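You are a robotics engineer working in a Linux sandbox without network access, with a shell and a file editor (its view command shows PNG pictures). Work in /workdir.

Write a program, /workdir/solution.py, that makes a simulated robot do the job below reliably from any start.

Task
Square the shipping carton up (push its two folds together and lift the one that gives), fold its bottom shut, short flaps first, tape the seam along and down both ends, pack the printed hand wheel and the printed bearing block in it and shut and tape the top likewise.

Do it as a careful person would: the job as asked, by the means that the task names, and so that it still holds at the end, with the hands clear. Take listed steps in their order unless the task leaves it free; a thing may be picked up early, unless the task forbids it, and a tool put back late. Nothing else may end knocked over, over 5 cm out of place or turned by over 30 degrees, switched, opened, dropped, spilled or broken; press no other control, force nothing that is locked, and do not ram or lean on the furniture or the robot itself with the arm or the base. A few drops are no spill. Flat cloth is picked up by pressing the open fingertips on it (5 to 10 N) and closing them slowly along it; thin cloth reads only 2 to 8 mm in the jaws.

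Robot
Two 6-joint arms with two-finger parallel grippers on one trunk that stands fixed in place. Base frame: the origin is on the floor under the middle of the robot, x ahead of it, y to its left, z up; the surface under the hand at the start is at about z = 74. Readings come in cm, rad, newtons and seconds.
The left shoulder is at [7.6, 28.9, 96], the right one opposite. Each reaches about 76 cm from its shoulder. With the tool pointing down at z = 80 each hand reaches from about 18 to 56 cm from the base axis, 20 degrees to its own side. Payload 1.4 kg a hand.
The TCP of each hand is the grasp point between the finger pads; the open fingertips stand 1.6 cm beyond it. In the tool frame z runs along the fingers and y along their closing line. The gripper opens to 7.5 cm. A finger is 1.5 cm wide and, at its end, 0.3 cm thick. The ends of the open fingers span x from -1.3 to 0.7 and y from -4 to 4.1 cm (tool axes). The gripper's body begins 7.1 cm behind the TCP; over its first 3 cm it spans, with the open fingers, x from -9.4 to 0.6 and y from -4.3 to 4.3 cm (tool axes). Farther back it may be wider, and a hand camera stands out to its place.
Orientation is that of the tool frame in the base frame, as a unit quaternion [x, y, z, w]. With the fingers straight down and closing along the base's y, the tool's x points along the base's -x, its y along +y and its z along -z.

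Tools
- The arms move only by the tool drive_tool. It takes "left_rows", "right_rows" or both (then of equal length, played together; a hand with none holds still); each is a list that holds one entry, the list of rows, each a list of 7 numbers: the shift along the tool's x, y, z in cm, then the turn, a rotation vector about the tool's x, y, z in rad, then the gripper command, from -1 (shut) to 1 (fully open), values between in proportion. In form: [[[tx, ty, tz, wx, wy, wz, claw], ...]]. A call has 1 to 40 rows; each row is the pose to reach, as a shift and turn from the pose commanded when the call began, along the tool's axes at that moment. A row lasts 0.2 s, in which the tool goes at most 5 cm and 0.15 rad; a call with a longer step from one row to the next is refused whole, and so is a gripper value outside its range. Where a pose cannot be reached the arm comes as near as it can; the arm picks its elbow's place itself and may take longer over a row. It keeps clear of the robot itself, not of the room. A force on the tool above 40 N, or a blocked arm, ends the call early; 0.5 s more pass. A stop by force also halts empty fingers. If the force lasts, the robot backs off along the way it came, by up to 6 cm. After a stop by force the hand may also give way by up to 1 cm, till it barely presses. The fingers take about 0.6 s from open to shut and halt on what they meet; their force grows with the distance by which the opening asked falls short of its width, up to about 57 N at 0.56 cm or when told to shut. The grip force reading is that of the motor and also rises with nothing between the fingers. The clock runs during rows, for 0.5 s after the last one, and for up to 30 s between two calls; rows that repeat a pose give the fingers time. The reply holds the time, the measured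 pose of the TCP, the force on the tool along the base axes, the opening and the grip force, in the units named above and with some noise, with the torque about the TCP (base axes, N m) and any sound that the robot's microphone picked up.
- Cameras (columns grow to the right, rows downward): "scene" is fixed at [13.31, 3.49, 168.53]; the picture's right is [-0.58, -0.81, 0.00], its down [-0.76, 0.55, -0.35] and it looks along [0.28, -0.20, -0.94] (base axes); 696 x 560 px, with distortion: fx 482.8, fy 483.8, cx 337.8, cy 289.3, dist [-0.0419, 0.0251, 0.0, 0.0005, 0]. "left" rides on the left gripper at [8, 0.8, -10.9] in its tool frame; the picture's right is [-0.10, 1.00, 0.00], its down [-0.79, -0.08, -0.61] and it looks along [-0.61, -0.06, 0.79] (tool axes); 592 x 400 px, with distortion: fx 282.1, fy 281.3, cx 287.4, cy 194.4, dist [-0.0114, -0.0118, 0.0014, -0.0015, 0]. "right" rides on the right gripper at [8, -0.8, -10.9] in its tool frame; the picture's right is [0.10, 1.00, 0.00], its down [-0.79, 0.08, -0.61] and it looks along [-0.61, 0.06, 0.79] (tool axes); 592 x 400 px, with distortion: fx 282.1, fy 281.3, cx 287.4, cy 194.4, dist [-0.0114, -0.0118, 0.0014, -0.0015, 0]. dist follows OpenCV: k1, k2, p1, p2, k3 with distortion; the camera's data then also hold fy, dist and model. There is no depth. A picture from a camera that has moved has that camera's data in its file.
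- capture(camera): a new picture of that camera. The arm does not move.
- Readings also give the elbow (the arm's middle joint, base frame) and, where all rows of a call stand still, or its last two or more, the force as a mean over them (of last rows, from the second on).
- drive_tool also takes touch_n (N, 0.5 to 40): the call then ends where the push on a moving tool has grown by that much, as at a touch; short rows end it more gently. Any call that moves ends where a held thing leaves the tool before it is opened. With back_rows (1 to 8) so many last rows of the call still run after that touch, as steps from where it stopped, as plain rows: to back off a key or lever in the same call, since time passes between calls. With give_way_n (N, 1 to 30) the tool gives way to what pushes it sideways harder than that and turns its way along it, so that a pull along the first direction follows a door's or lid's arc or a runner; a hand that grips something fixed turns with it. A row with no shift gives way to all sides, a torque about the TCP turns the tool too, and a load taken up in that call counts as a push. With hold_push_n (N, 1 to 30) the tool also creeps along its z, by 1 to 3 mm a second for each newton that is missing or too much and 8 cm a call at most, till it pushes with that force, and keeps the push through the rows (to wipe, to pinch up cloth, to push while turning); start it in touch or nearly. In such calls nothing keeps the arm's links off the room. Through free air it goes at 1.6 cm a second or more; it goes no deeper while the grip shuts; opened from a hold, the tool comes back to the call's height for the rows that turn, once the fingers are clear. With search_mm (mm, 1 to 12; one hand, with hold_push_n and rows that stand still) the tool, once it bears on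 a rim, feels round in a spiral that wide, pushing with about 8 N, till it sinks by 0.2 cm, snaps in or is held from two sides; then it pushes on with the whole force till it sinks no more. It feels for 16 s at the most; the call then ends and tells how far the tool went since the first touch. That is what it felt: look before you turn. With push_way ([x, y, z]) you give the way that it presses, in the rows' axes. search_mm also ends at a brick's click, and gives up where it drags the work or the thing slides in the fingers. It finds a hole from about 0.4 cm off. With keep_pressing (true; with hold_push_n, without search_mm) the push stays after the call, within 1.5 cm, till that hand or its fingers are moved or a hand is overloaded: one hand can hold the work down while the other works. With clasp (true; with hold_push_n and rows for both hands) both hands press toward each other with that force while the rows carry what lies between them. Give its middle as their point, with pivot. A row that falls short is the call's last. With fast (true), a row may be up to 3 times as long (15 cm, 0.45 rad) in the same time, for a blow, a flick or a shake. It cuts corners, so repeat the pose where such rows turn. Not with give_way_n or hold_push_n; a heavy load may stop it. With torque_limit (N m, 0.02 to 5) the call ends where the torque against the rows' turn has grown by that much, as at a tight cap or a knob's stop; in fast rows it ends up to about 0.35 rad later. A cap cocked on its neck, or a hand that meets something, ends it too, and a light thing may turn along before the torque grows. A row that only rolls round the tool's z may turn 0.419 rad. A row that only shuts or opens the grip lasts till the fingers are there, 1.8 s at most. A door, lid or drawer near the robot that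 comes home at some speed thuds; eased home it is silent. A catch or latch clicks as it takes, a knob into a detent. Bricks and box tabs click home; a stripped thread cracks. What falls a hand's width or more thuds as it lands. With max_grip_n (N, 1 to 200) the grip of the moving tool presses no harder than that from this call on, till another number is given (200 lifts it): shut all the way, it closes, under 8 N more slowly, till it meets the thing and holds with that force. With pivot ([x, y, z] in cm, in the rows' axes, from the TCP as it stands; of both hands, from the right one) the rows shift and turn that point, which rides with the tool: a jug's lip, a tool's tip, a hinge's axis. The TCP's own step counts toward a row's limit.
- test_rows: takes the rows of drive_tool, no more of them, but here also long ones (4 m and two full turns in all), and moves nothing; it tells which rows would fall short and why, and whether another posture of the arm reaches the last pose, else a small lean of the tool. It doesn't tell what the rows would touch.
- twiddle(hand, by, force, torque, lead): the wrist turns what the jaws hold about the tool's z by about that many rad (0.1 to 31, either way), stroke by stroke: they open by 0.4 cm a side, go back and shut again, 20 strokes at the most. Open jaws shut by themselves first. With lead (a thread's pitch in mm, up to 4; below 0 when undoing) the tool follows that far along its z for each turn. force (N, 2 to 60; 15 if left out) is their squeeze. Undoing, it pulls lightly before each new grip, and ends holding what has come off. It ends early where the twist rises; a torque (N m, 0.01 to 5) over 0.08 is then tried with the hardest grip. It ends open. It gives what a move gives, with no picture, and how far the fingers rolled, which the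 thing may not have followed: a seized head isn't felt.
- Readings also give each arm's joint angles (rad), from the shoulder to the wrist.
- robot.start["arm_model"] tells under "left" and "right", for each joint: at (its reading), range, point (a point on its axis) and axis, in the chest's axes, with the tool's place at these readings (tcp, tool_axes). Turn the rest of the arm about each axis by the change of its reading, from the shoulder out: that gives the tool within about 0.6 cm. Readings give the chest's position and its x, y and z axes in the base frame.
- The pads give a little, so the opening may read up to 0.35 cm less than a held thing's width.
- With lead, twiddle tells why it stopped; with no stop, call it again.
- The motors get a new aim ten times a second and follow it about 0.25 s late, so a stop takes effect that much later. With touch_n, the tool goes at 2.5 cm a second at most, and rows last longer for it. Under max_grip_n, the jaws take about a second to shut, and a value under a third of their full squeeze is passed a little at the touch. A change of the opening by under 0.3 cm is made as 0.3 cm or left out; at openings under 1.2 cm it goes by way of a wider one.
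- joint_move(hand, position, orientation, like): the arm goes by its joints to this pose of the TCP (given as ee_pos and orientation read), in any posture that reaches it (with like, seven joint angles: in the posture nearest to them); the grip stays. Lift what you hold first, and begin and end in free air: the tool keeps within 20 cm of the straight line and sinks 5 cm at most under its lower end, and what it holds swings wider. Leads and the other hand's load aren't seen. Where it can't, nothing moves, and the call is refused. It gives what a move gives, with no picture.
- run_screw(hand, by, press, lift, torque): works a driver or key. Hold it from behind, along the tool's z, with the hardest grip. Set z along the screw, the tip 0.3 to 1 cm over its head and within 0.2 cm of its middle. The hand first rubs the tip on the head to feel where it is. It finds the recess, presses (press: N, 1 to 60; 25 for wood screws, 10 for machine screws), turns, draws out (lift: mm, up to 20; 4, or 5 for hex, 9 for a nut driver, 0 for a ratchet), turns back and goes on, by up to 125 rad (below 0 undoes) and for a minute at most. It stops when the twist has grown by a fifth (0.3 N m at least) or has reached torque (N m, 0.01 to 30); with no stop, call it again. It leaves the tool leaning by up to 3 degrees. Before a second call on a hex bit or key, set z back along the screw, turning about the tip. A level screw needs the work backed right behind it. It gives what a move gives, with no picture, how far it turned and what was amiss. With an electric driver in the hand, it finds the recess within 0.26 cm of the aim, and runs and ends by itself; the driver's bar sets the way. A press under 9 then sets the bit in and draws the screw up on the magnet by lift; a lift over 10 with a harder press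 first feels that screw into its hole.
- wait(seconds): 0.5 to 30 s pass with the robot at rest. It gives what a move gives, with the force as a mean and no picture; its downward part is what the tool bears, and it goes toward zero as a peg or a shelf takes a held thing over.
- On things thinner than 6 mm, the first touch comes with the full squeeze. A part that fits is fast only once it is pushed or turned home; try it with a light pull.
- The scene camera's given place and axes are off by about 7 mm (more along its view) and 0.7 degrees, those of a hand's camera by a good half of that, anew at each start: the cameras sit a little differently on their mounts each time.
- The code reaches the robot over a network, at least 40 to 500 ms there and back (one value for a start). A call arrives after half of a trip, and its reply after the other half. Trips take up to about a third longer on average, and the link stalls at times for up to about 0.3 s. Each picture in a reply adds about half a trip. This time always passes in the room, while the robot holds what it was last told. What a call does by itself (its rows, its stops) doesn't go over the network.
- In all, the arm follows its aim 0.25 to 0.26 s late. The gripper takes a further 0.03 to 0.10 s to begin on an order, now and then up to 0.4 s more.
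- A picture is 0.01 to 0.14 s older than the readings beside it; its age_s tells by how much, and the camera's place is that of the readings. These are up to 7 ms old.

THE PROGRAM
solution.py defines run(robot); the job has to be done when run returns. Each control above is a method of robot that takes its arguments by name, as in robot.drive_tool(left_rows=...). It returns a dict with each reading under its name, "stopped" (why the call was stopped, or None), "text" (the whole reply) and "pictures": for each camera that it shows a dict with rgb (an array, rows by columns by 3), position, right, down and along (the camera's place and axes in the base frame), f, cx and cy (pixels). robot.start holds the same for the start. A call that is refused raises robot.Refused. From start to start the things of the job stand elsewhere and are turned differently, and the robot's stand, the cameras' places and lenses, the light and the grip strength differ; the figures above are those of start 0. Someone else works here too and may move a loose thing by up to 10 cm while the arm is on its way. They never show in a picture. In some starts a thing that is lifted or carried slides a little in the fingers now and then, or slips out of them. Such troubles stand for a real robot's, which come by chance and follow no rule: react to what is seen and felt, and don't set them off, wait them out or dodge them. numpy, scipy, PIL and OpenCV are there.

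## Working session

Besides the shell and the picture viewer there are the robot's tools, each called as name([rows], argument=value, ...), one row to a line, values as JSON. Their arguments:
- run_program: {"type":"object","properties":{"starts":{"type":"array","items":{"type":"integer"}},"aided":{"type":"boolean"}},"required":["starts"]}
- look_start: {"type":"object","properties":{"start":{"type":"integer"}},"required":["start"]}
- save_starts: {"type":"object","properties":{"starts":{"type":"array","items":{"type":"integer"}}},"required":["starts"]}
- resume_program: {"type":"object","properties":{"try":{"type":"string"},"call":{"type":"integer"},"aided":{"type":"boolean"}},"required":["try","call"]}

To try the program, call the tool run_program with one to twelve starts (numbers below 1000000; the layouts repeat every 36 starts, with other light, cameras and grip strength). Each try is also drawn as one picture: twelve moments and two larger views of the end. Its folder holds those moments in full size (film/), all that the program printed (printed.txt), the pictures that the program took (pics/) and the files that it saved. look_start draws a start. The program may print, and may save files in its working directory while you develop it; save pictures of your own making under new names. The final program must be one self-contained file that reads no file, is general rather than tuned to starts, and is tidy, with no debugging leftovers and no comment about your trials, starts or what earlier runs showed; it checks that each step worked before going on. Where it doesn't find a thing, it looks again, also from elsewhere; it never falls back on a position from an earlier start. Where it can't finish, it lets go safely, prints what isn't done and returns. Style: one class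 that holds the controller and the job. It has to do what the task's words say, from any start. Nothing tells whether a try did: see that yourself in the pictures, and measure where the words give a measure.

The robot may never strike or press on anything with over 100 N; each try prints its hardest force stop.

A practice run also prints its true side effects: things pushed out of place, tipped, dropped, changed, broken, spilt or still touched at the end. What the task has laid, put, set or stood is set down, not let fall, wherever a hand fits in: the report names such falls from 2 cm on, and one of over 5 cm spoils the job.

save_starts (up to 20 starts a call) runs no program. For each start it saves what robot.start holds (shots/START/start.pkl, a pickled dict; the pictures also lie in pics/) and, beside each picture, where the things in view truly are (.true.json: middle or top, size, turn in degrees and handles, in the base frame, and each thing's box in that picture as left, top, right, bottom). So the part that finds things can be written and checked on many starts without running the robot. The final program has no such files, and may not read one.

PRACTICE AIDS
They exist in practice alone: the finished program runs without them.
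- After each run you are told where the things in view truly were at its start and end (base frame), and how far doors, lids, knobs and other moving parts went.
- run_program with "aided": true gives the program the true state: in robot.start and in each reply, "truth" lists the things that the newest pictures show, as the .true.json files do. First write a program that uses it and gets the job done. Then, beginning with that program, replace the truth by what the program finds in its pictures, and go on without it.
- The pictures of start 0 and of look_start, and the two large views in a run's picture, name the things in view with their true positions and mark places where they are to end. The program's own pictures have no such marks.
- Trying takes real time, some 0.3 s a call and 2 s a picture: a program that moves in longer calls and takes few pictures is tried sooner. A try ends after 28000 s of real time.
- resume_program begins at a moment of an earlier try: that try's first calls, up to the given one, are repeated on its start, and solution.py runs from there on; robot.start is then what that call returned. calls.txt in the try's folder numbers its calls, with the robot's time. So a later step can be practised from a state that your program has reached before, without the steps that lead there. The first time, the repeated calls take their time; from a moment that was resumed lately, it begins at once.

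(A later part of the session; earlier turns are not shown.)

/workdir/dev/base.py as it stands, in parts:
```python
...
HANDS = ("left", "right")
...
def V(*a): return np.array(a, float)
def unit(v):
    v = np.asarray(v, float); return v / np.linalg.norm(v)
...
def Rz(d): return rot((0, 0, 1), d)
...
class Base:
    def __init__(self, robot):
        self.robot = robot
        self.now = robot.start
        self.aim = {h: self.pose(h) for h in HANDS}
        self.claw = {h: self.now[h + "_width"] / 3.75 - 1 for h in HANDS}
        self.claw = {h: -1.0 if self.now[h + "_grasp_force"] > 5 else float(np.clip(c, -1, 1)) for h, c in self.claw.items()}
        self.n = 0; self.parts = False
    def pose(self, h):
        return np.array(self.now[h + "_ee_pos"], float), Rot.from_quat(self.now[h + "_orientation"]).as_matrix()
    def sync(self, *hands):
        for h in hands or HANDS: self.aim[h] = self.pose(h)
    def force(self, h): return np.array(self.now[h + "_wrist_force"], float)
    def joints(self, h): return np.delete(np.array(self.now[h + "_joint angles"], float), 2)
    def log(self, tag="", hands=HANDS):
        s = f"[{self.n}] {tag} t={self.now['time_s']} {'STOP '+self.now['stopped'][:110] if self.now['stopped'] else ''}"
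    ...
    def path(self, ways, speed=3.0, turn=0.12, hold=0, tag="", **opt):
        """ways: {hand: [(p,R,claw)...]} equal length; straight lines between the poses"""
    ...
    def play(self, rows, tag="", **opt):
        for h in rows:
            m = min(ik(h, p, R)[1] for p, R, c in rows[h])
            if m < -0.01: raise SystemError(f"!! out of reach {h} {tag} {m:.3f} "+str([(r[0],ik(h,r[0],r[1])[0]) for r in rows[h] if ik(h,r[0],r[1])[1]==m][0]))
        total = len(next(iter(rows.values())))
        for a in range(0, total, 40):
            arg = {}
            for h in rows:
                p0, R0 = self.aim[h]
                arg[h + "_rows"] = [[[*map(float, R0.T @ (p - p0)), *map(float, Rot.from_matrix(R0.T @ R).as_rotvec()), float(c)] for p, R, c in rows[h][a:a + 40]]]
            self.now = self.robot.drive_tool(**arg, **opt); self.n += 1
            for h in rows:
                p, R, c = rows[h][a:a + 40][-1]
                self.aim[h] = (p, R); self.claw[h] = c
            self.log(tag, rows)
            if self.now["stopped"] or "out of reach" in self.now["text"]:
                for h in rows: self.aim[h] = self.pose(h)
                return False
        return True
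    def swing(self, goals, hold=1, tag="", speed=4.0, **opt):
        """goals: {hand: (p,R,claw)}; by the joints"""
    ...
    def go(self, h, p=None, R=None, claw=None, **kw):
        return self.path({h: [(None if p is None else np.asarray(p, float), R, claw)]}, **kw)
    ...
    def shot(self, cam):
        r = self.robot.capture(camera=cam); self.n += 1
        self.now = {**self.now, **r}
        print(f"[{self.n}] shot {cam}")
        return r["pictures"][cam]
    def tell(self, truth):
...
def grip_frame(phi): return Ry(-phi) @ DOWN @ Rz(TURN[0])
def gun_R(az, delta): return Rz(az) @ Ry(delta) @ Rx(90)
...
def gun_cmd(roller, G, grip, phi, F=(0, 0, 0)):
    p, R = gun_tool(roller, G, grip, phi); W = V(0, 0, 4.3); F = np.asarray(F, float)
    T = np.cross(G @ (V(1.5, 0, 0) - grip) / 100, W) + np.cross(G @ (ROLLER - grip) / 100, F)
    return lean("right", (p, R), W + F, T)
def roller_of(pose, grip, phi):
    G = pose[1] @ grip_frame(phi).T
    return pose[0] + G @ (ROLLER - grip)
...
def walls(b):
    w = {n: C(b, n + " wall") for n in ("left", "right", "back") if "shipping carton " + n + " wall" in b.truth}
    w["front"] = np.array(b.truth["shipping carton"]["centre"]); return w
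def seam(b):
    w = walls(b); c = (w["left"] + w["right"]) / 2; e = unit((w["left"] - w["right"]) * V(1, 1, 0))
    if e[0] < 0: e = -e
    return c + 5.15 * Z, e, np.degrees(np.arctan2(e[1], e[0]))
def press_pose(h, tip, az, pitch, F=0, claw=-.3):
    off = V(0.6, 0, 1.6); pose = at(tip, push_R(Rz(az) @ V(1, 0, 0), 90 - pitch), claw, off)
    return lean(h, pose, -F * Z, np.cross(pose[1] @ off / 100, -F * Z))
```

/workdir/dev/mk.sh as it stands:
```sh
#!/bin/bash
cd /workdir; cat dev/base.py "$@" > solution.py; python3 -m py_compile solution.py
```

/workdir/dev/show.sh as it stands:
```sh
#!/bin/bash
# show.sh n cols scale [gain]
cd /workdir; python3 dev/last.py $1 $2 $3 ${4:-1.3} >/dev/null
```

```bash
cd /workdir; python3 - <<'EOF'
s=open('dev/base.py').read()
s=s.replace('''        self.n = 0; self.parts = False
''','''        self.n = 0; self.parts = False
        if RESUME:
            self.aim = {h: (np.array(RESUME[h][0]), np.array(RESUME[h][1])) for h in HANDS}; self.claw = {h: RESUME[h][2] for h in HANDS}
        self.keep()
    def keep(self):
        open("aims.txt", "a").write(repr((self.now["time_s"], {h: (self.aim[h][0].tolist(), self.aim[h][1].tolist(), float(self.claw[h])) for h in HANDS})) + "\\n")
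''')
s=s.replace('''            self.log(tag, rows)
            if self.now["stopped"] or "out of reach" in self.now["text"]:
                for h in rows: self.aim[h] = self.pose(h)
''','''            self.log(tag, rows); self.keep()
            if self.now["stopped"] or "out of reach" in self.now["text"]:
                for h in rows: self.aim[h] = self.pose(h)
                self.keep()
''')
open('dev/base.py','w').write(s)
open('dev/mk.py','w').write('''import sys,glob,ast
# mk.py exp.py [run call]
res=None
if len(sys.argv)>2:
    run=glob.glob(f"/workdir/runs/{int(sys.argv[2]):03d}_*")[0]
    t=[float(l.split()[1]) for l in open(run+"/calls.txt") if l.split()[0]==sys.argv[3]][0]
    for l in open(run+"/aims.txt"):
        tt,d=ast.literal_eval(l)
        if tt<=t+.06: res=d
    print(run,t,res is not None)
src=f"RESUME = {res!r}\\n"+open("/workdir/dev/base.py").read()+open(sys.argv[1]).read()
compile(src,"s","exec"); open("/workdir/solution.py","w").write(src)
''')
open('dev/mk.sh','w').write('#!/bin/bash\ncd /workdir; python3 dev/mk.py "$@"\n')
EOF
cat > dev/e13.py <<'EOF'
def run(robot):
    b = Base(robot); b.shot("scene"); b.tell(b.now["truth"])
    c,e,az=seam(b); n=np.cross(e,Z); print(c,az)
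    phi=10; grip=V(-6.5,-1.85,-0.5)
    t=b.truth["red tape gun"]; G1=Rz(t["yaw"]); R1=G1@grip_frame(phi); p=t["centre"]+G1@grip
    b.go("right",p-9*R1[:,2],R1,.4)
    b.go("right",p,R1,speed=1.5,hold=2); b.go("right", claw=-1, hold=4)
    b.go("right",p+V(0,0,12),speed=1.5,hold=2)
    s=c-3*e; a=az-35
    b.swing({"left":press_pose("left",s+7*Z,a,45,claw=1)})
    b.path({"left":[press_pose("left",s+4*Z,a,45,0,1),press_pose("left",s+2*Z,a,45,8,1),press_pose("left",s,a,45,12,1),press_pose("left",s,a,45,14,0)]},speed=1,hold=4)
    b.shot("left")
    b.swing({"right":gun_cmd(c+16*e+5*Z+12*n,gun_R(az,60),grip,phi)},speed=2.5)
    b.path({"right":[gun_cmd(c+15*e+4*Z,gun_R(az,85),grip,phi),gun_cmd(c+15*e-5.5*Z,gun_R(az,90),grip,phi)]},speed=2,hold=2)
    def g(u,z,d,F=(0,0),**kw):
        b.path({"right":[gun_cmd(c+u*e+z*Z,gun_R(az,d),grip,phi,F[0]*e+F[1]*Z)]},**{"hold":2,"speed":.7,**kw}); r=roller_of(b.pose("right"),grip,phi)-c; print("   roller",V(r@e,r@n,r[2]))
    g(12.1,-5.5,90,(-4,0)); b.shot("scene")
    g(12.1,-3,90,(-4,0))
    g(12.1,0,90,(-4,1)); b.shot("scene")
    g(11.7,.85,88,(-3,-3))
    g(10.8,1.2,88,(-1,-5))
    g(7,1.2,88,(-1,-6)); b.shot("scene"); b.shot("left")
    g(3,1.2,88,(-1,-6)); b.shot("scene"); b.shot("left")
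EOF
dev/mk.sh dev/e13.py
```

```text
(no output)
```

resume_program(try="runs/029_start27", call=90, aided=true)

```text
start 27: the program crashed; ended at 275 s after 1 calls; force stops 0; side effects: none; picture: runs/030_start27/film.png
truly, at the start (base frame, cm): shipping carton middle [43.2, -5.5, 74.2], turned -90.0 degrees; printed hand wheel middle [33.0, 9.2, 75.5], turned 38.0 degrees; shipping carton inside top [39.0, -5.5, 81.8], turned -90.0 degrees; printed bearing block middle [57.3, 16.7, 75.7], turned 49.0 degrees; shipping carton back bottom flap middle [34.6, -20.5, 75.1], turned to 0.0 degrees (shut 90.0, open 0.0); shipping carton front bottom flap middle [34.6, -5.5, 74.2], turned to 0.0 degrees (shut 90.0, open 0.0); shipping carton left bottom flap middle [35.0, -2.5, 74.8], turned to 0.0 degrees (shut 90.0, open 0.0); shipping carton back wall middle [43.2, -20.5, 75.1], turned to 178.0 degrees (shut 90.0, open 0.0); shipping carton left wall middle [43.2, -2.5, 74.8], turned to 2.0 degrees (shut 90.0, open 0.0); shipping carton back top flap middle [51.8, -20.5, 75.1], turned to 0.0 degrees (shut 90.0, open 0.0); shipping carton front top flap middle [51.8, -5.5, 74.2], turned to 0.0 degrees (shut 90.0, open 0.0); shipping carton left top flap middle [51.4, -2.5, 74.8], turned to 0.0 degrees (shut 90.0, open 0.0); red tape gun middle [46.6, -44.1, 76.9], turned 10.0 degrees
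truly, at the end (base frame, cm): shipping carton middle [46.0, -2.0, 86.4], turned 168.0 degrees; printed hand wheel middle [33.0, 9.2, 75.5], turned 38.0 degrees; shipping carton inside top [44.3, -9.5, 90.6], turned 168.0 degrees; printed bearing block middle [57.3, 16.7, 75.7], turned 49.0 degrees; red tape gun middle [42.8, -42.4, 76.9], turned 60.0 degrees; shipping carton front bottom flap middle [45.3, -5.0, 93.5], turned to 53.3 degrees (shut 90.0, open 0.0); stepper driver middle [41.5, -59.0, 75.1], turned 82.0 degrees; shipping carton right bottom flap middle [37.3, -8.1, 90.9], turned to 88.8 degrees (shut 90.0, open 0.0); stepper driver middle [48.9, -59.0, 75.1], turned -5.0 degrees; shipping carton back bottom flap middle [42.7, -13.9, 93.5], turned to 53.2 degrees (shut 90.0, open 0.0); shipping carton left bottom flap middle [50.8, -10.7, 90.9], turned to 88.8 degrees (shut 90.0, open 0.0); shipping carton right wall middle [33.6, -7.2, 86.4], turned to 87.4 degrees (shut 90.0, open 0.0); stepper driver middle [45.2, -64.5, 75.1], turned -98.0 degrees; stepper driver middle [52.7, -64.5, 75.1], turned 100.0 degrees; shipping carton back wall middle [42.1, -16.9, 86.4], turned to 92.6 degrees (shut 90.0, open 0.0); shipping carton front top flap middle [46.0, -2.0, 77.8], turned to -0.3 degrees (shut 90.0, open 0.0)
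truly, parts that move: shipping carton back bottom flap turns from 90 (shut) to 0 (open) degrees: 0 at the start, 0 to 53.2 on the way, 53.2 at the end; shipping carton front bottom flap turns from 90 (shut) to 0 (open) degrees: 0 at the start, 0 to 53.3 on the way, 53.3 at the end; shipping carton left bottom flap turns from 90 (shut) to 0 (open) degrees: 0 at the start, 0 to 88.8 on the way, 88.8 at the end; shipping carton back wall turns from 90 (shut) to 0 (open) degrees: 178 at the start, 92.6 to 178 on the way, 92.6 at the end; shipping carton left wall turns from 90 (shut) to 0 (open) degrees: 2 at the start, 2 to 2 on the way, 2 at the end; shipping carton back top flap turns from 90 (shut) to 0 (open) degrees: 0 at the start, 0 to 0 on the way, 0 at the end; shipping carton front top flap turns from 90 (shut) to 0 (open) degrees: 0 at the start, -0.3 to 0 on the way, -0.3 at the end; shipping carton left top flap turns from 90 (shut) to 0 (open) degrees: 0 at the start, 0 to 0 on the way, 0 at the end
[1] shot scene
      truth: C@[46.0, -2.0, 86.4] y168.0 t90 rW=87 bW=93 f_b=53 r_b=89 b_b=53 l_b=89 f_t=-0 r_t=0 red tape gun@[42.8, -42.4, 76.9] y60.0 t0
Traceback (most recent call last):
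  File "solution.py", line 245, in run
    c,e,az=seam(b); n=np.cross(e,Z); print(c,az)
           ~~~~^^^
  File "solution.py", line 237, in seam
    w = walls(b); c = (w["left"] + w["right"]) / 2; e = unit((w["left"] - w["right"]) * V(1, 1, 0))
                       ~^^^^^^^^
KeyError: 'left'
```

```bash
cd /workdir; dev/show.sh 6 3 1.2; cut -c1-200 runs/030_start27/printed.txt | head -40
```

```text
[1] shot scene
      truth: C@[46.0, -2.0, 86.4] y168.0 t90 rW=87 bW=93 f_b=53 r_b=89 b_b=53 l_b=89 f_t=-0 r_t=0 red tape gun@[42.8, -42.4, 76.9] y60.0 t0
Traceback (most recent call last):
  File "solution.py", line 245, in run
    c,e,az=seam(b); n=np.cross(e,Z); print(c,az)
           ~~~~^^^
  File "solution.py", line 237, in seam
    w = walls(b); c = (w["left"] + w["right"]) / 2; e = unit((w["left"] - w["right"]) * V(1, 1, 0))
                       ~^^^^^^^^
KeyError: 'left'
```

View /tmp/a.png

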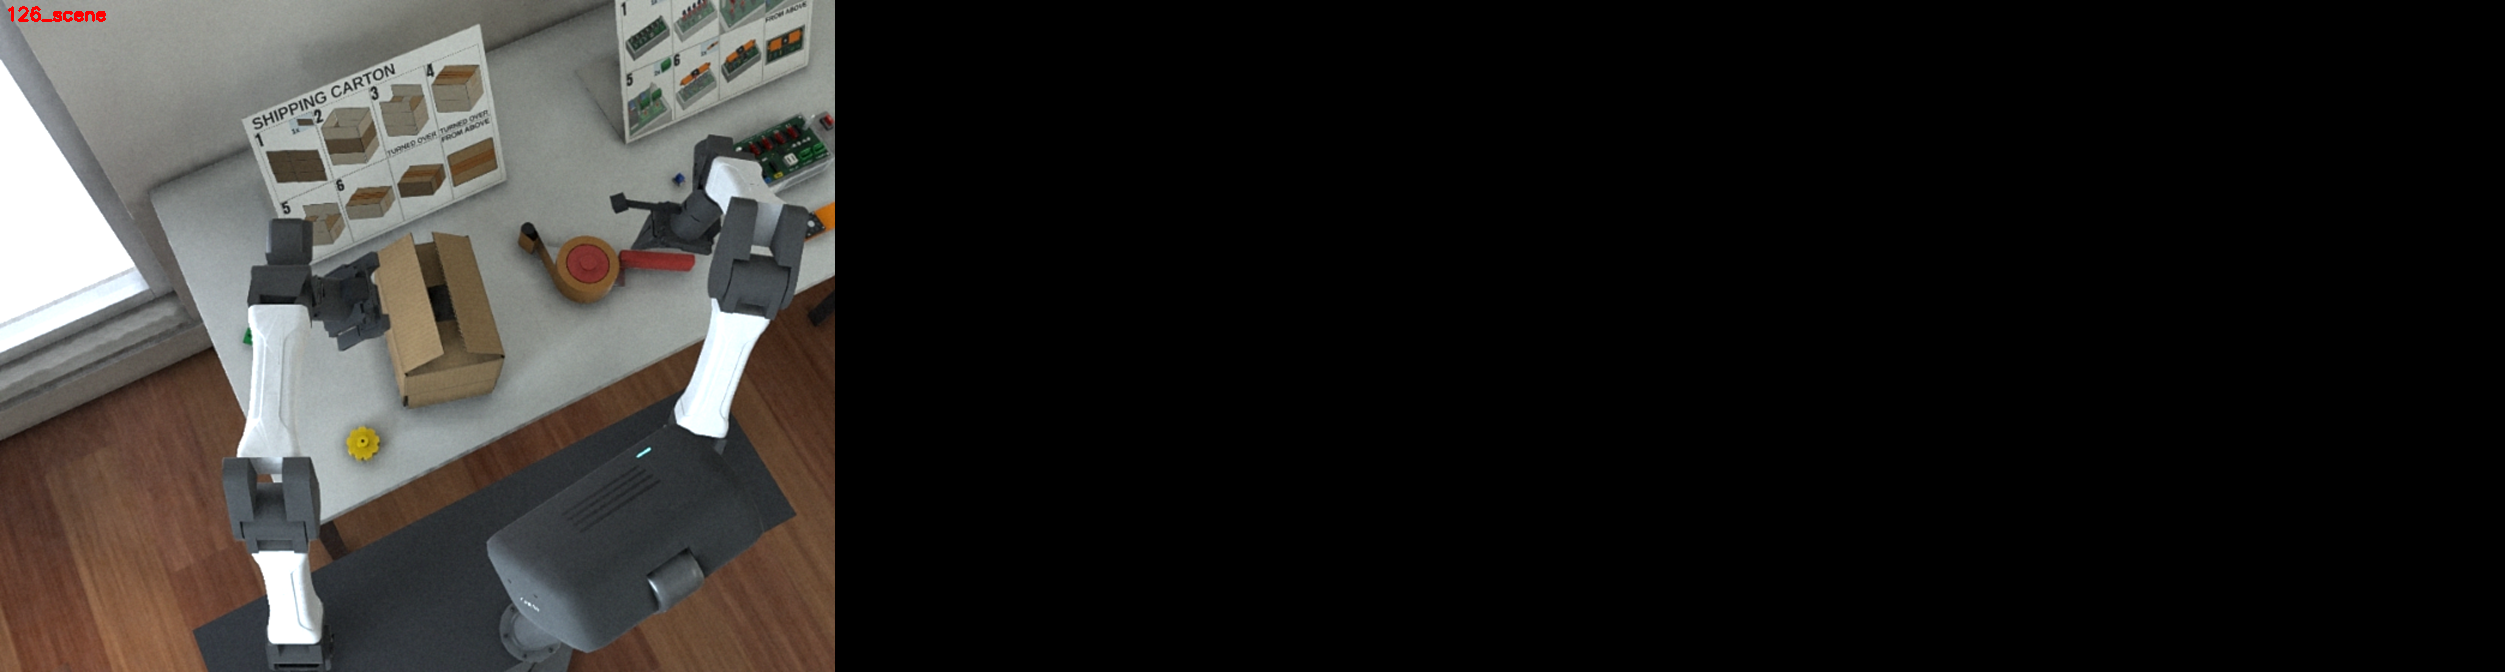

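```bash
cd /workdir; python3 - <<'EOF'
s=open('dev/base.py').read()
a=s.index("def seam(b):"); z=s.index("def press_pose")
s=s[:a]+'''def seam(b):
    w = walls(b); e = Rz(b.truth["shipping carton"]["yaw"]) @ V(1, 0, 0)
    if "back" in w: c = (w["front"] + w["back"]) / 2
    elif "left" in w and "right" in w: c = (w["left"] + w["right"]) / 2
    if "left" in w and "right" in w: e = unit((w["left"] - w["right"]) * V(1, 1, 0))
    if e[0] < 0: e = -e
    return c + 5.15 * Z, e, np.degrees(np.arctan2(e[1], e[0]))
'''+s[z:]
open('dev/base.py','w').write(s)
EOF
dev/mk.sh dev/e13.py
```

```text
(no output)
```

resume_program(try="runs/029_start27", call=90, aided=true)

```text
start 27: the program ran to its end; ended at 313 s after 23 calls; force stops 0; side effects: post carton back bottom is still touched; tape gun is still touched; post carton front bottom is still touched; picture: runs/031_start27/film.png
truly, at the start (base frame, cm): shipping carton middle [43.2, -5.5, 74.2], turned -90.0 degrees; printed hand wheel middle [33.0, 9.2, 75.5], turned 38.0 degrees; shipping carton inside top [39.0, -5.5, 81.8], turned -90.0 degrees; printed bearing block middle [57.3, 16.7, 75.7], turned 49.0 degrees; shipping carton back bottom flap middle [34.6, -20.5, 75.1], turned to 0.0 degrees (shut 90.0, open 0.0); shipping carton front bottom flap middle [34.6, -5.5, 74.2], turned to 0.0 degrees (shut 90.0, open 0.0); shipping carton left bottom flap middle [35.0, -2.5, 74.8], turned to 0.0 degrees (shut 90.0, open 0.0); shipping carton back wall middle [43.2, -20.5, 75.1], turned to 178.0 degrees (shut 90.0, open 0.0); shipping carton left wall middle [43.2, -2.5, 74.8], turned to 2.0 degrees (shut 90.0, open 0.0); shipping carton back top flap middle [51.8, -20.5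, 75.1], turned to 0.0 degrees (shut 90.0, open 0.0); shipping carton front top flap middle [51.8, -5.5, 74.2], turned to 0.0 degrees (shut 90.0, open 0.0); shipping carton left top flap middle [51.4, -2.5, 74.8], turned to 0.0 degrees (shut 90.0, open 0.0); red tape gun middle [46.6, -44.1, 76.9], turned 10.0 degrees
truly, at the end (base frame, cm): shipping carton middle [46.3, -1.1, 86.4], turned 164.0 degrees; printed bearing block middle [57.3, 16.7, 75.7], turned 49.0 degrees; shipping carton right bottom flap middle [38.0, -6.6, 90.8], turned to 90.0 degrees (shut 90.0, open 0.0); shipping carton back bottom flap middle [43.8, -12.4, 91.2], turned to 90.3 degrees (shut 90.0, open 0.0); shipping carton front bottom flap middle [45.3, -4.8, 91.7], turned to 83.1 degrees (shut 90.0, open 0.0); shipping carton right wall middle [34.2, -5.8, 86.4], turned to 92.4 degrees (shut 90.0, open 0.0); red tape gun middle [56.3, -12.8, 107.4], turned -14.0 degrees; shipping carton back wall middle [42.8, -16.1, 86.4], turned to 87.6 degrees (shut 90.0, open 0.0); shipping carton left bottom flap middle [51.1, -10.6, 90.8], turned to 90.0 degrees (shut 90.0, open 0.0); shipping carton right top flap middle [34.2, -5.8, 78.2], turned to 0.0 degrees (shut 90.0, open 0.0); shipping carton left wall middle [54.8, -11.5, 86.4], turned to 92.4 degrees (shut 90.0, open 0.0); shipping carton front top flap middle [46.2, -1.2, 77.8], turned to 1.8 degrees (shut 90.0, open 0.0); carton leaflet middle [76.6, -15.0, 87.3], turned -90.0 degrees
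truly, parts that move: shipping carton back bottom flap turns from 90 (shut) to 0 (open) degrees: 0 at the start, 0 to 90.3 on the way, 90.3 at the end; shipping carton front bottom flap turns from 90 (shut) to 0 (open) degrees: 0 at the start, 0 to 83.1 on the way, 83.1 at the end; shipping carton left bottom flap turns from 90 (shut) to 0 (open) degrees: 0 at the start, 0 to 90.1 on the way, 90 at the end; shipping carton back wall turns from 90 (shut) to 0 (open) degrees: 178 at the start, 87.6 to 178 on the way, 87.6 at the end; shipping carton left wall turns from 90 (shut) to 0 (open) degrees: 2 at the start, 2 to 92.4 on the way, 92.4 at the end; shipping carton back top flap turns from 90 (shut) to 0 (open) degrees: 0 at the start, 0 to 0 on the way, 0 at the end; shipping carton front top flap turns from 90 (shut) to 0 (open) degrees: 0 at the start, -0.3 to 2.3 on the way, 1.8 at the end; shipping carton left top flap turns from 90 (shut) to 0 (open) degrees: 0 at the start, 0 to 0 on the way, 0 at the end
164.0 t90 rW=92 bW=88 r_b=90 b_b=90 f_b=83 l_b=90 r_t=0 f_t=2 red tape gun@[54.6, -23.6, 111.2] y-8.0 t91
[10]  t=299.6 
    r p=[ 62.01 -12.64 106.9 ] e=[-0.01 -0.12 -0.99] er=[-1.1  2.8 -1.5] F=[-3.3  0.4 -4.5] w=2.18 g=58.2
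      truth: C@[46.3, -1.1, 86.4] y164.0 t90 rW=92 bW=88 r_b=90 b_b=90 f_b=83 l_b=90 r_t=0 f_t=2 red tape gun@[63.7, -13.4, 99.5] y139.0 t91
[11]  t=302.2 
    r p=[ 59.14 -12.08 106.81] e=[ 2.39 -0.65 -0.43] er=[-3.6 -9.3 -3.1] F=[ 1.5 -1.5 -6.4] w=2.18 g=57.6
      truth: C@[46.3, -1.1, 86.4] y164.0 t90 rW=92 bW=88 r_b=90 b_b=90 f_b=83 l_b=90 r_t=0 f_t=2 red tape gun@[61.2, -13.3, 99.5] y110.0 t91
   roller [12.48 -0.12 -5.45]
[12] shot scene
[13]  t=304.1 
    r p=[ 59.07 -12.1  109.36] e=[ 2.34 -0.67 -0.39] er=[-3.7 -9.4 -3.2] F=[-0.9 -0.5 -6.1] w=2.18 g=57.7 heard: rip
      truth: C@[46.3, -1.1, 86.4] y164.0 t90 rW=92 bW=88 r_b=90 b_b=90 f_b=83 l_b=90 r_t=0 red tape gun@[61.2, -13.3, 102.1] y104.0 t91
   roller [12.45 -0.04 -2.9 ]
[14]  t=306.1 
    r p=[ 59.06 -12.07 112.56] e=[ 2.42 -0.68 -0.43] er=[-3.7 -9.  -3.6] F=[-0.3 -0.9 -5. ] w=2.18 g=58.3 heard: rip
      truth: C@[46.3, -1.1, 86.4] y164.0 t90 rW=92 bW=88 r_b=90 b_b=90 f_b=83 l_b=90 r_t=0 red tape gun@[61.2, -13.2, 105.3] y104.0 t91
   roller [12.38 -0.18  0.31]
[15] shot scene
[16]  t=307.4 
    r p=[ 58.13 -12.04 113.08] e=[ 1.74 -0.59 -0.05] er=[-2.6 -7.1 -2.5] F=[-1.1  0.  -4.6] w=2.18 g=57.8
      truth: C@[46.3, -1.1, 86.4] y164.0 t90 rW=92 bW=88 r_b=90 b_b=90 f_b=83 l_b=90 r_t=0 red tape gun@[60.4, -13.3, 105.9] y15.0 t91
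   roller [12.16  0.22  0.75]
[17]  t=308.6 
    r p=[ 57.82 -12.05 113.01] e=[ 0.98 -0.41 -0.34] er=[-1.8 -3.4 -1.8] F=[ 5.  -1.7 -1.2] w=2.18 g=57.8
      truth: C@[46.3, -1.1, 86.4] y164.0 t90 rW=92 bW=88 r_b=90 b_b=90 f_b=83 l_b=90 r_t=0 red tape gun@[60.1, -13.4, 105.8] y-16.0 t90
   roller [12.41  0.54  0.64]
[18]  t=310.7 
    r p=[ 55.4  -11.51 113.5 ] e=[ 2.26 -0.6   0.38] er=[-2.6 -9.2 -2.6] F=[ 7.5 -0.9 -1.5] w=2.18 g=58.5
      truth: C@[46.3, -1.1, 86.4] y164.0 t90 rW=92 bW=88 r_b=90 b_b=90 f_b=83 l_b=90 r_t=0 red tape gun@[58.4, -13.1, 106.5] y-15.0 t90
   roller [11.92  0.46  1.07]
[19] shot scene
[20] shot left
[21]  t=313.1 
    r p=[ 52.5  -11.02 114.06] e=[ 3.29 -0.94  0.95] er=[ -3.5 -14.1  -3.9] F=[ 7.2 -1.4 -2.4] w=2.18 g=58.6
      truth: C@[46.3, -1.1, 86.4] y164.0 t90 rW=92 bW=88 r_b=90 b_b=90 f_b=83 l_b=90 r_t=0 red tape gun@[56.3, -12.8, 107.4] y-14.0 t90
   roller [10.76  0.6   1.74]
[22] shot scene
[23] shot left
```

```bash
cd /workdir; dev/show.sh 6 3 1.2; cut -c1-200 runs/031_start27/printed.txt | head -32
```

```text
[1] shot scene
      truth: C@[46.0, -2.0, 86.4] y168.0 t90 rW=87 bW=93 f_b=53 r_b=89 b_b=53 l_b=89 f_t=-0 r_t=0 red tape gun@[42.9, -42.5, 76.9] y59.0 t0
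[44.05 -9.45 91.55] -11.999999999999998
[2]  t=276.0 
    r p=[ 40.32 -50.45  85.36] e=[-0.01 -0.09  0.1 ] er=[-0.2 -0.  -0.1] F=[-2.7  1.9  0.6] w=5.21 g=0.0
      truth: C@[46.0, -2.0, 86.4] y168.0 t90 rW=87 bW=93 f_b=53 r_b=89 b_b=53 l_b=89 f_t=-0 r_t=0 red tape gun@[42.9, -42.5, 76.9] y59.0 t0
[3]  t=278.4 
    r p=[ 41.1  -49.07  76.59] e=[-0.04 -0.05  0.19] er=[-0.2  0.   0.3] F=[-1.3  0.1  1.6] w=5.21 g=0.1
      truth: C@[46.0, -2.0, 86.4] y168.0 t90 rW=87 bW=93 f_b=53 r_b=89 b_b=53 l_b=89 f_t=-0 r_t=0 red tape gun@[42.9, -42.5, 76.9] y59.0 t0
[4]  t=280.4 
    r p=[ 41.14 -49.04  76.47] e=[ 0.   -0.02  0.07] er=[-0.2 -0.   0. ] F=[-2.9  1.7 -0.7] w=2.18 g=57.8
      truth: C@[46.0, -2.0, 86.4] y168.0 t90 rW=87 bW=93 f_b=53 r_b=89 b_b=53 l_b=89 f_t=-0 r_t=0 red tape gun@[42.9, -42.5, 76.9] y59.0 t0
[5]  t=282.9 
    r p=[ 40.97 -49.58  87.78] e=[-0.17 -0.56 -0.62] er=[-2.1  1.2 -0.1] F=[ 1.2 -0.2 -5.6] w=2.18 g=57.9
      truth: C@[46.0, -2.0, 86.4] y168.0 t90 rW=87 bW=93 f_b=53 r_b=89 b_b=53 l_b=89 f_t=-0 r_t=0 red tape gun@[42.8, -43.2, 87.7] y59.0 t3
[6]  t=285.5 
    l p=[ 40.53  -8.38 100.01] e=[-0.1  -0.07 -0.1 ] er=[ 0.1  0.2 -0.2] F=[-0.1  0.1  0.6] w=7.5 g=0.0
      truth: C@[46.0, -2.0, 86.4] y168.0 t90 rW=87 bW=93 b_b=53 f_b=53 r_b=89 l_b=89 r_t=0 f_t=-0 red tape gun@[42.8, -43.2, 87.8] y59.0 t3
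[7]  t=289.5 
    l p=[39.47 -7.52 92.24] e=[ 1.83 -2.5   2.61] er=[-7.  -5.2 -0.5] F=[-1.5 -0.2 14.3] w=3.75 g=0.1
      truth: C@[46.3, -1.1, 86.4] y164.0 t90 rW=92 bW=88 r_b=90 b_b=90 f_b=83 l_b=90 r_t=0 f_t=2 red tape gun@[42.8, -43.2, 87.8] y59.0 t3
[8] shot left
[9]  t=296.2 
    r p=[ 50.04 -22.28 116.08] e=[-0.15 -0.11 -1.4 ] er=[-0.9  5.  -1.9] F=[-2.7  3.4 -7.5] w=2.18 g=57.9
      truth: C@[46.3, -1.1, 86.4] y164.0 t90 rW=92 bW=88 r_b=90 b_b=90 f_b=83 l_b=90 r_t=0 f_t=2 red tape gun@[54.6, -23.6, 111.2] y-8.0 t91
[10]  t=299.6 
    r p=[ 62.01 -12.64 106.9 ] e=[-0.01 -0.12 -0.99] er=[-1.1  2.8 -1.5] F=[-3.3  0.4 -4.5] w=2.18 g=58.2
      truth: C@[46.3, -1.1, 86.4] y164.0 t90 rW=92 bW=88 r_b=90 b_b=90 f_b=83 l_b=90 r_t=0 f_t=2 red tape gun@[63.7, -13.4, 99.5] y139.0 t91
[11]  t=302.2 
    r p=[ 59.14 -12.08 106.81] e=[ 2.39 -0.65 -0.43] er=[-3.6 -9.3 -3.1] F=[ 1.5 -1.5 -6.4] w=2.18 g=57.6
      truth: C@[46.3, -1.1, 86.4] y164.0 t90 rW=92 bW=88 r_b=90 b_b=90 f_b=83 l_b=90 r_t=0 f_t=2 red tape gun@[61.2, -13.3, 99.5] y110.0 t91
   roller [12.48 -0.12 -5.45]
```

View /tmp/a.png

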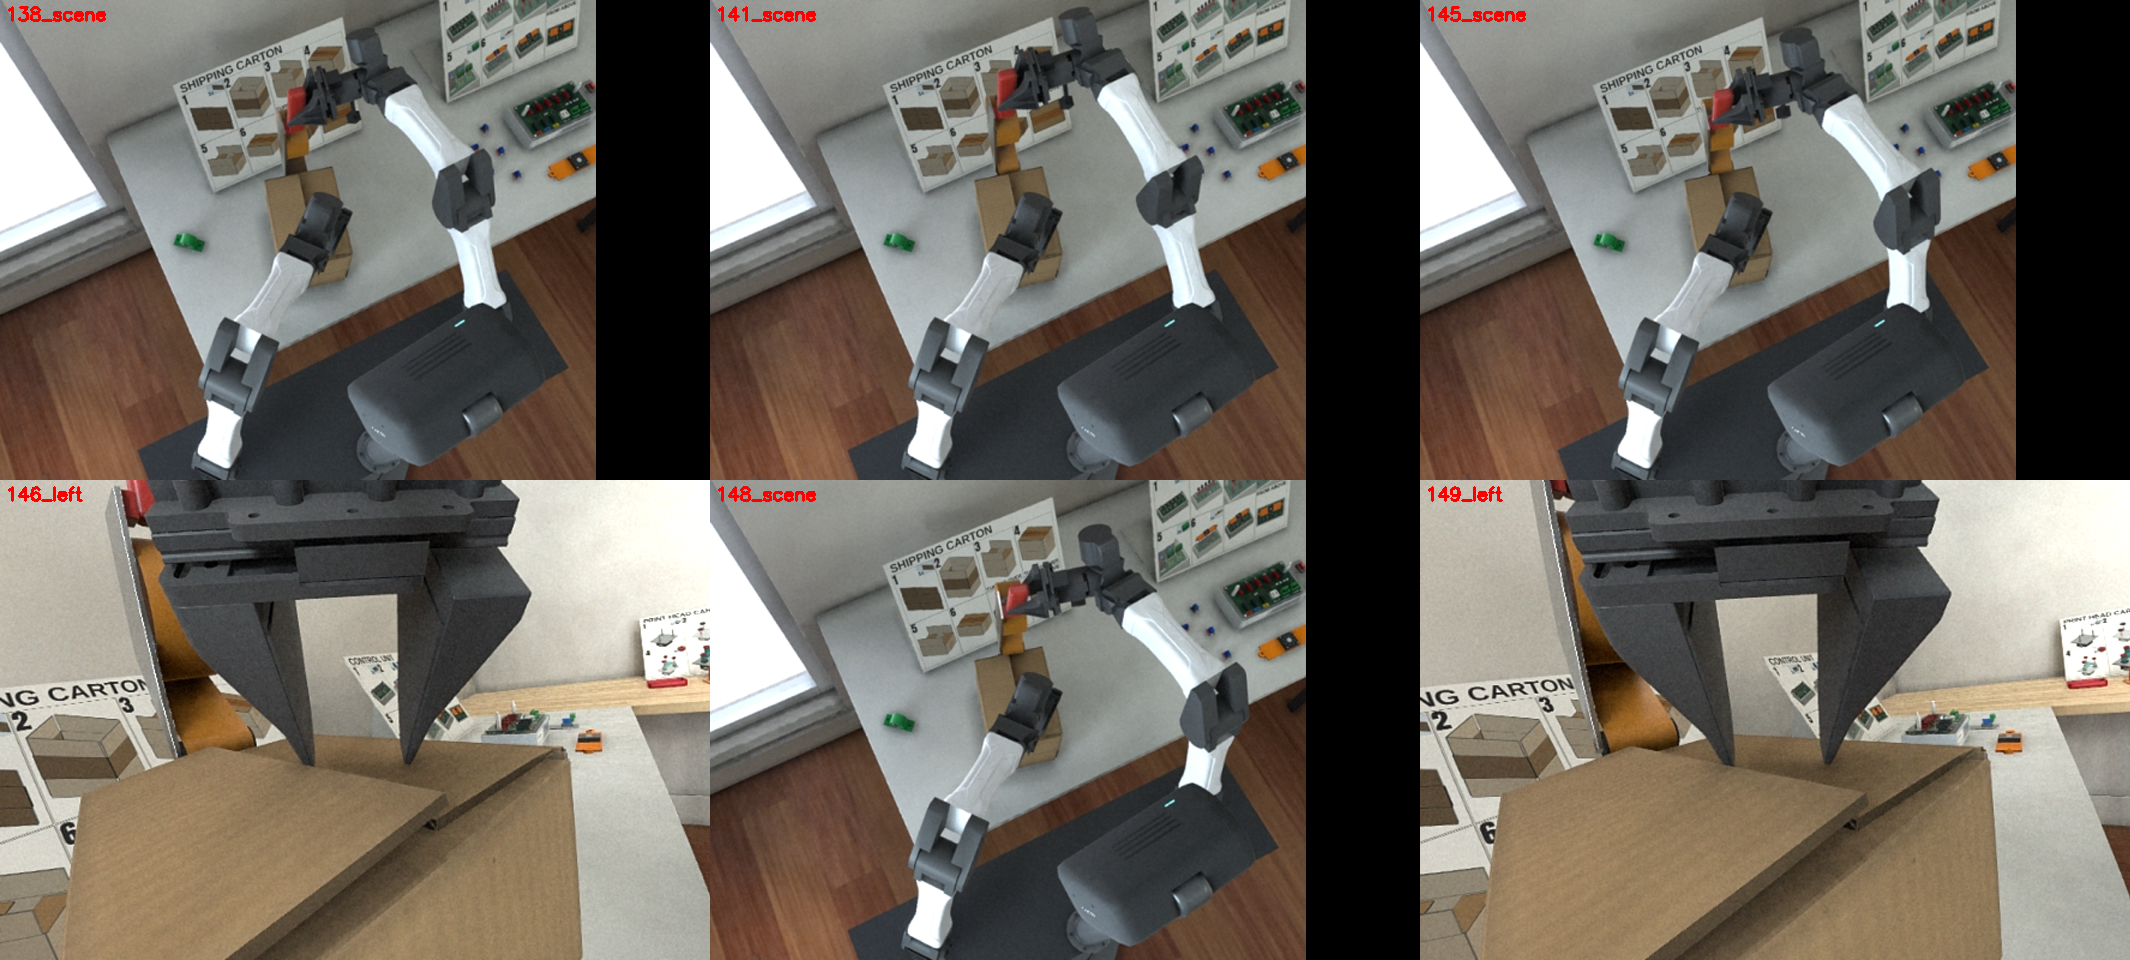

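```bash
cd /workdir; tail -12 runs/031_start27/calls.txt; cat > dev/e14.py <<'EOF'
def run(robot):
    b = Base(robot)
    c=V(44.55,-8.6,91.4); az=-14; e=Rz(az)@V(1,0,0); n=np.cross(e,Z)
    phi=10; grip=V(-6.5,-1.85,-0.5)
    def g(u,z,d,F=(0,0),**kw):
        b.path({"right":[gun_cmd(c+u*e+z*Z,gun_R(az,d),grip,phi,F[0]*e+F[1]*Z)]},**{"hold":1,"speed":.7,**kw}); r=roller_of(b.pose("right"),grip,phi)-c; print("   roller",V(r@e,r@n,r[2]))
    g(11.8,3.2,88,(-2,2))
    g(10.3,3.2,86,(-2,0))
    g(9,1.8,82,(-2,-8)); b.shot("left")
    g(6,1.8,80,(-2,-10)); b.shot("scene")
    g(3,1.8,78,(-2,-10)); b.shot("scene"); b.shot("left")
    p,R=b.pose("left"); b.path({"left":[(p+V(0,0,3),R,None),(p+V(-6,12,6),R,None)]},speed=1.5)
    b.shot("left")
    g(-2,1.8,65,(-2,-10)); b.shot("scene")
    g(-7,1.8,50,(-2,-10)); b.shot("scene"); b.shot("left")
EOF
dev/mk.sh dev/e14.py 31 105
```

```text
102 302.3 s capture
103 304.1 s drive_tool
104 306.1 s drive_tool
105 306.2 s capture
106 307.4 s drive_tool
107 308.6 s drive_tool
108 310.7 s drive_tool
109 310.8 s capture
110 310.9 s capture
111 313.1 s drive_tool
112 313.2 s capture
113 313.3 s capture
/workdir/runs/031_start27 306.2 True
```

resume_program(try="runs/031_start27", call=105, aided=true)

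```text
start 27: the program ran to its end; ended at 323 s after 16 calls; force stops 0; side effects: none; picture: runs/032_start27/film.png
truly, at the start (base frame, cm): shipping carton middle [43.2, -5.5, 74.2], turned -90.0 degrees; printed hand wheel middle [33.0, 9.2, 75.5], turned 38.0 degrees; shipping carton inside top [39.0, -5.5, 81.8], turned -90.0 degrees; printed bearing block middle [57.3, 16.7, 75.7], turned 49.0 degrees; shipping carton back bottom flap middle [34.6, -20.5, 75.1], turned to 0.0 degrees (shut 90.0, open 0.0); shipping carton front bottom flap middle [34.6, -5.5, 74.2], turned to 0.0 degrees (shut 90.0, open 0.0); shipping carton left bottom flap middle [35.0, -2.5, 74.8], turned to 0.0 degrees (shut 90.0, open 0.0); shipping carton back wall middle [43.2, -20.5, 75.1], turned to 178.0 degrees (shut 90.0, open 0.0); shipping carton left wall middle [43.2, -2.5, 74.8], turned to 2.0 degrees (shut 90.0, open 0.0); shipping carton back top flap middle [51.8, -20.5, 75.1], turned to 0.0 degrees (shut 90.0, open 0.0); shipping carton front top flap middle [51.8, -5.5, 74.2], turned to 0.0 degrees (shut 90.0, open 0.0); shipping carton left top flap middle [51.4, -2.5, 74.8], turned to 0.0 degrees (shut 90.0, open 0.0); red tape gun middle [46.6, -44.1, 76.9], turned 10.0 degrees
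truly, at the end (base frame, cm): shipping carton middle [46.2, -1.3, 86.4], turned 166.0 degrees; shipping carton inside top [44.3, -8.7, 90.6], turned 166.0 degrees; printed bearing block middle [57.3, 16.7, 75.7], turned 49.0 degrees; shipping carton right bottom flap middle [38.0, -6.9, 90.9], turned to 88.7 degrees (shut 90.0, open 0.0); shipping carton front bottom flap middle [45.5, -4.2, 93.5], turned to 53.2 degrees (shut 90.0, open 0.0); shipping carton right wall middle [34.2, -6.1, 86.4], turned to 92.1 degrees (shut 90.0, open 0.0); shipping carton back bottom flap middle [43.7, -13.3, 93.5], turned to 53.3 degrees (shut 90.0, open 0.0); shipping carton left bottom flap middle [51.2, -10.6, 90.9], turned to 88.7 degrees (shut 90.0, open 0.0); shipping carton left wall middle [54.9, -11.5, 86.4], turned to 92.1 degrees (shut 90.0, open 0.0); shipping carton right top flap middle [34.2, -6.1, 78.2], turned to 0.0 degrees (shut 90.0, open 0.0); shipping carton back wall middle [43.0, -16.3, 86.4], turned to 87.9 degrees (shut 90.0, open 0.0); shipping carton front top flap middle [46.2, -1.4, 77.8], turned to 2.0 degrees (shut 90.0, open 0.0); carton leaflet middle [77.6, -14.6, 87.3], turned -88.0 degrees; red tape gun middle [51.9, -26.4, 76.9], turned 174.0 degrees
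truly, parts that move: shipping carton back bottom flap turns from 90 (shut) to 0 (open) degrees: 0 at the start, 0 to 90.3 on the way, 53.3 at the end; shipping carton front bottom flap turns from 90 (shut) to 0 (open) degrees: 0 at the start, 0 to 86.1 on the way, 53.2 at the end; shipping carton left bottom flap turns from 90 (shut) to 0 (open) degrees: 0 at the start, 0 to 90.3 on the way, 88.7 at the end; shipping carton back wall turns from 90 (shut) to 0 (open) degrees: 178 at the start, 87.6 to 178 on the way, 87.9 at the end; shipping carton left wall turns from 90 (shut) to 0 (open) degrees: 2 at the start, 2 to 92.1 on the way, 92.1 at the end; shipping carton back top flap turns from 90 (shut) to 0 (open) degrees: 0 at the start, 0 to 0 on the way, 0 at the end; shipping carton front top flap turns from 90 (shut) to 0 (open) degrees: 0 at the start, -0.3 to 3.1 on the way, 2 at the end; shipping carton left top flap turns from 90 (shut) to 0 (open) degrees: 0 at the start, 0 to 0 on the way, 0 at the end
 F=[-2.9  1.2  0.9] w=0.0 g=39.4
      truth: C@[46.2, -1.3, 86.4] y166.0 t90 rW=92 bW=88 r_b=89 b_b=82 f_b=66 l_b=90 r_t=0 f_t=2 red tape gun@[51.9, -26.4, 76.9] y174.0 t0
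   roller [-3.48  5.63 -0.43]
[2]  t=307.3 
    r p=[ 54.01 -27.59  92.5 ] e=[ -1.31 -17.04 -23.69] er=[ 17.2  85.5 -51.3] F=[ 2.5 -1.8 -0.5] w=0.0 g=39.6
      truth: C@[46.2, -1.3, 86.4] y166.0 t90 rW=92 bW=88 r_b=89 b_b=82 f_b=66 l_b=90 r_t=0 f_t=2 red tape gun@[51.9, -26.4, 76.9] y174.0 t0
   roller [-3.8   4.83  0.78]
[3]  t=309.4 
    r p=[ 52.19 -24.06  94.59] e=[ -0.32 -13.79 -18.16] er=[ 17.   85.3 -51. ] F=[ 0.4  0.  -0.3] w=0.0 g=39.9
      truth: C@[46.2, -1.3, 86.4] y166.0 t90 rW=92 bW=88 r_b=89 b_b=82 f_b=66 l_b=90 r_t=0 f_t=2 red tape gun@[51.9, -26.4, 76.9] y174.0 t0
   roller [-6.82  2.49  3.71]
[4] shot left
[5]  t=311.6 
    r p=[ 52.77 -21.93  97.88] e=[  4.15 -12.44 -14.19] er=[ 17.   85.4 -51.2] F=[-1.2 -0.2 -2.4] w=0.0 g=39.0
      truth: C@[46.2, -1.3, 86.4] y166.0 t90 rW=92 bW=88 r_b=89 b_b=82 f_b=66 l_b=90 r_t=0 f_t=2 red tape gun@[51.9, -26.4, 76.9] y174.0 t0
   roller [-6.88  0.49  7.29]
[6] shot scene
[7]  t=313.6 
    r p=[ 53.87 -20.02 101.06] e=[  9.03 -11.4  -10.79] er=[ 17.3  85.3 -51. ] F=[ 0.4 -0.3 -0.9] w=0.0 g=39.5
      truth: C@[46.2, -1.3, 86.4] y166.0 t90 rW=92 bW=88 r_b=89 b_b=82 f_b=66 l_b=90 r_t=0 f_t=2 red tape gun@[51.9, -26.4, 76.9] y174.0 t0
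   roller [-6.47 -1.3  10.14]
[8] shot scene
[9] shot left
[10]  t=317.7 
    l p=[ 35.32   1.8  100.31] e=[ 1.17 -1.54  1.07] er=[-7.3 -5.4 -0.2] F=[ 2.1 -2.2  0.5] w=3.7 g=0.2
      truth: C@[46.2, -1.3, 86.4] y166.0 t90 rW=92 bW=88 r_b=89 f_b=53 l_b=89 b_b=53 r_t=0 f_t=2 red tape gun@[51.9, -26.4, 76.9] y174.0 t0
[11] shot left
[12]  t=321.6 
    r p=[ 55.39 -13.85 109.62] e=[20.57 -7.36 -0.19] er=[ 17.6  85.1 -51. ] F=[-3.8  0.5 -1. ] w=0.0 g=39.7
      truth: C@[46.2, -1.3, 86.4] y166.0 t90 rW=92 bW=88 r_b=89 f_b=53 b_b=53 l_b=89 r_t=0 f_t=2 red tape gun@[51.9, -26.4, 76.9] y174.0 t0
   roller [-7.49 -5.37 16.23]
[13] shot scene
[14]  t=323.0 
    r p=[ 55.52 -12.31 111.43] e=[30.37 -7.85  5.14] er=[ 25.2  93.3 -55.7] F=[-4.6 -0.5 -1.9] w=0.0 g=39.6 right hand out of reach, approached as far as the arm can: row 4 (row 4: the arm can't take that pose from this posture; short by 0.4 cm and 0.017 rad)
      truth: C@[46.2, -1.3, 86.4] y166.0 t90 rW=92 bW=88 r_b=89 f_b=53 b_b=53 l_b=89 r_t=0 f_t=2 red tape gun@[51.9, -26.4, 76.9] y174.0 t0
   roller [-7.95 -6.04 17.15]
[15] shot scene
[16] shot left
```

```bash
cd /workdir; dev/show.sh 6 3 1.2; cut -c1-200 runs/032_start27/printed.txt | head -16
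```

```text
[1]  t=305.9 
    r p=[ 53.79 -28.76  90.94] e=[ -3.54 -17.77 -25.64] er=[ 17.4  85.4 -51.1] F=[-2.9  1.2  0.9] w=0.0 g=39.4
      truth: C@[46.2, -1.3, 86.4] y166.0 t90 rW=92 bW=88 r_b=89 b_b=82 f_b=66 l_b=90 r_t=0 f_t=2 red tape gun@[51.9, -26.4, 76.9] y174.0 t0
   roller [-3.48  5.63 -0.43]
[2]  t=307.3 
    r p=[ 54.01 -27.59  92.5 ] e=[ -1.31 -17.04 -23.69] er=[ 17.2  85.5 -51.3] F=[ 2.5 -1.8 -0.5] w=0.0 g=39.6
      truth: C@[46.2, -1.3, 86.4] y166.0 t90 rW=92 bW=88 r_b=89 b_b=82 f_b=66 l_b=90 r_t=0 f_t=2 red tape gun@[51.9, -26.4, 76.9] y174.0 t0
   roller [-3.8   4.83  0.78]
[3]  t=309.4 
    r p=[ 52.19 -24.06  94.59] e=[ -0.32 -13.79 -18.16] er=[ 17.   85.3 -51. ] F=[ 0.4  0.  -0.3] w=0.0 g=39.9
      truth: C@[46.2, -1.3, 86.4] y166.0 t90 rW=92 bW=88 r_b=89 b_b=82 f_b=66 l_b=90 r_t=0 f_t=2 red tape gun@[51.9, -26.4, 76.9] y174.0 t0
   roller [-6.82  2.49  3.71]
[4] shot left
[5]  t=311.6 
    r p=[ 52.77 -21.93  97.88] e=[  4.15 -12.44 -14.19] er=[ 17.   85.4 -51.2] F=[-1.2 -0.2 -2.4] w=0.0 g=39.0
      truth: C@[46.2, -1.3, 86.4] y166.0 t90 rW=92 bW=88 r_b=89 b_b=82 f_b=66 l_b=90 r_t=0 f_t=2 red tape gun@[51.9, -26.4, 76.9] y174.0 t0
```

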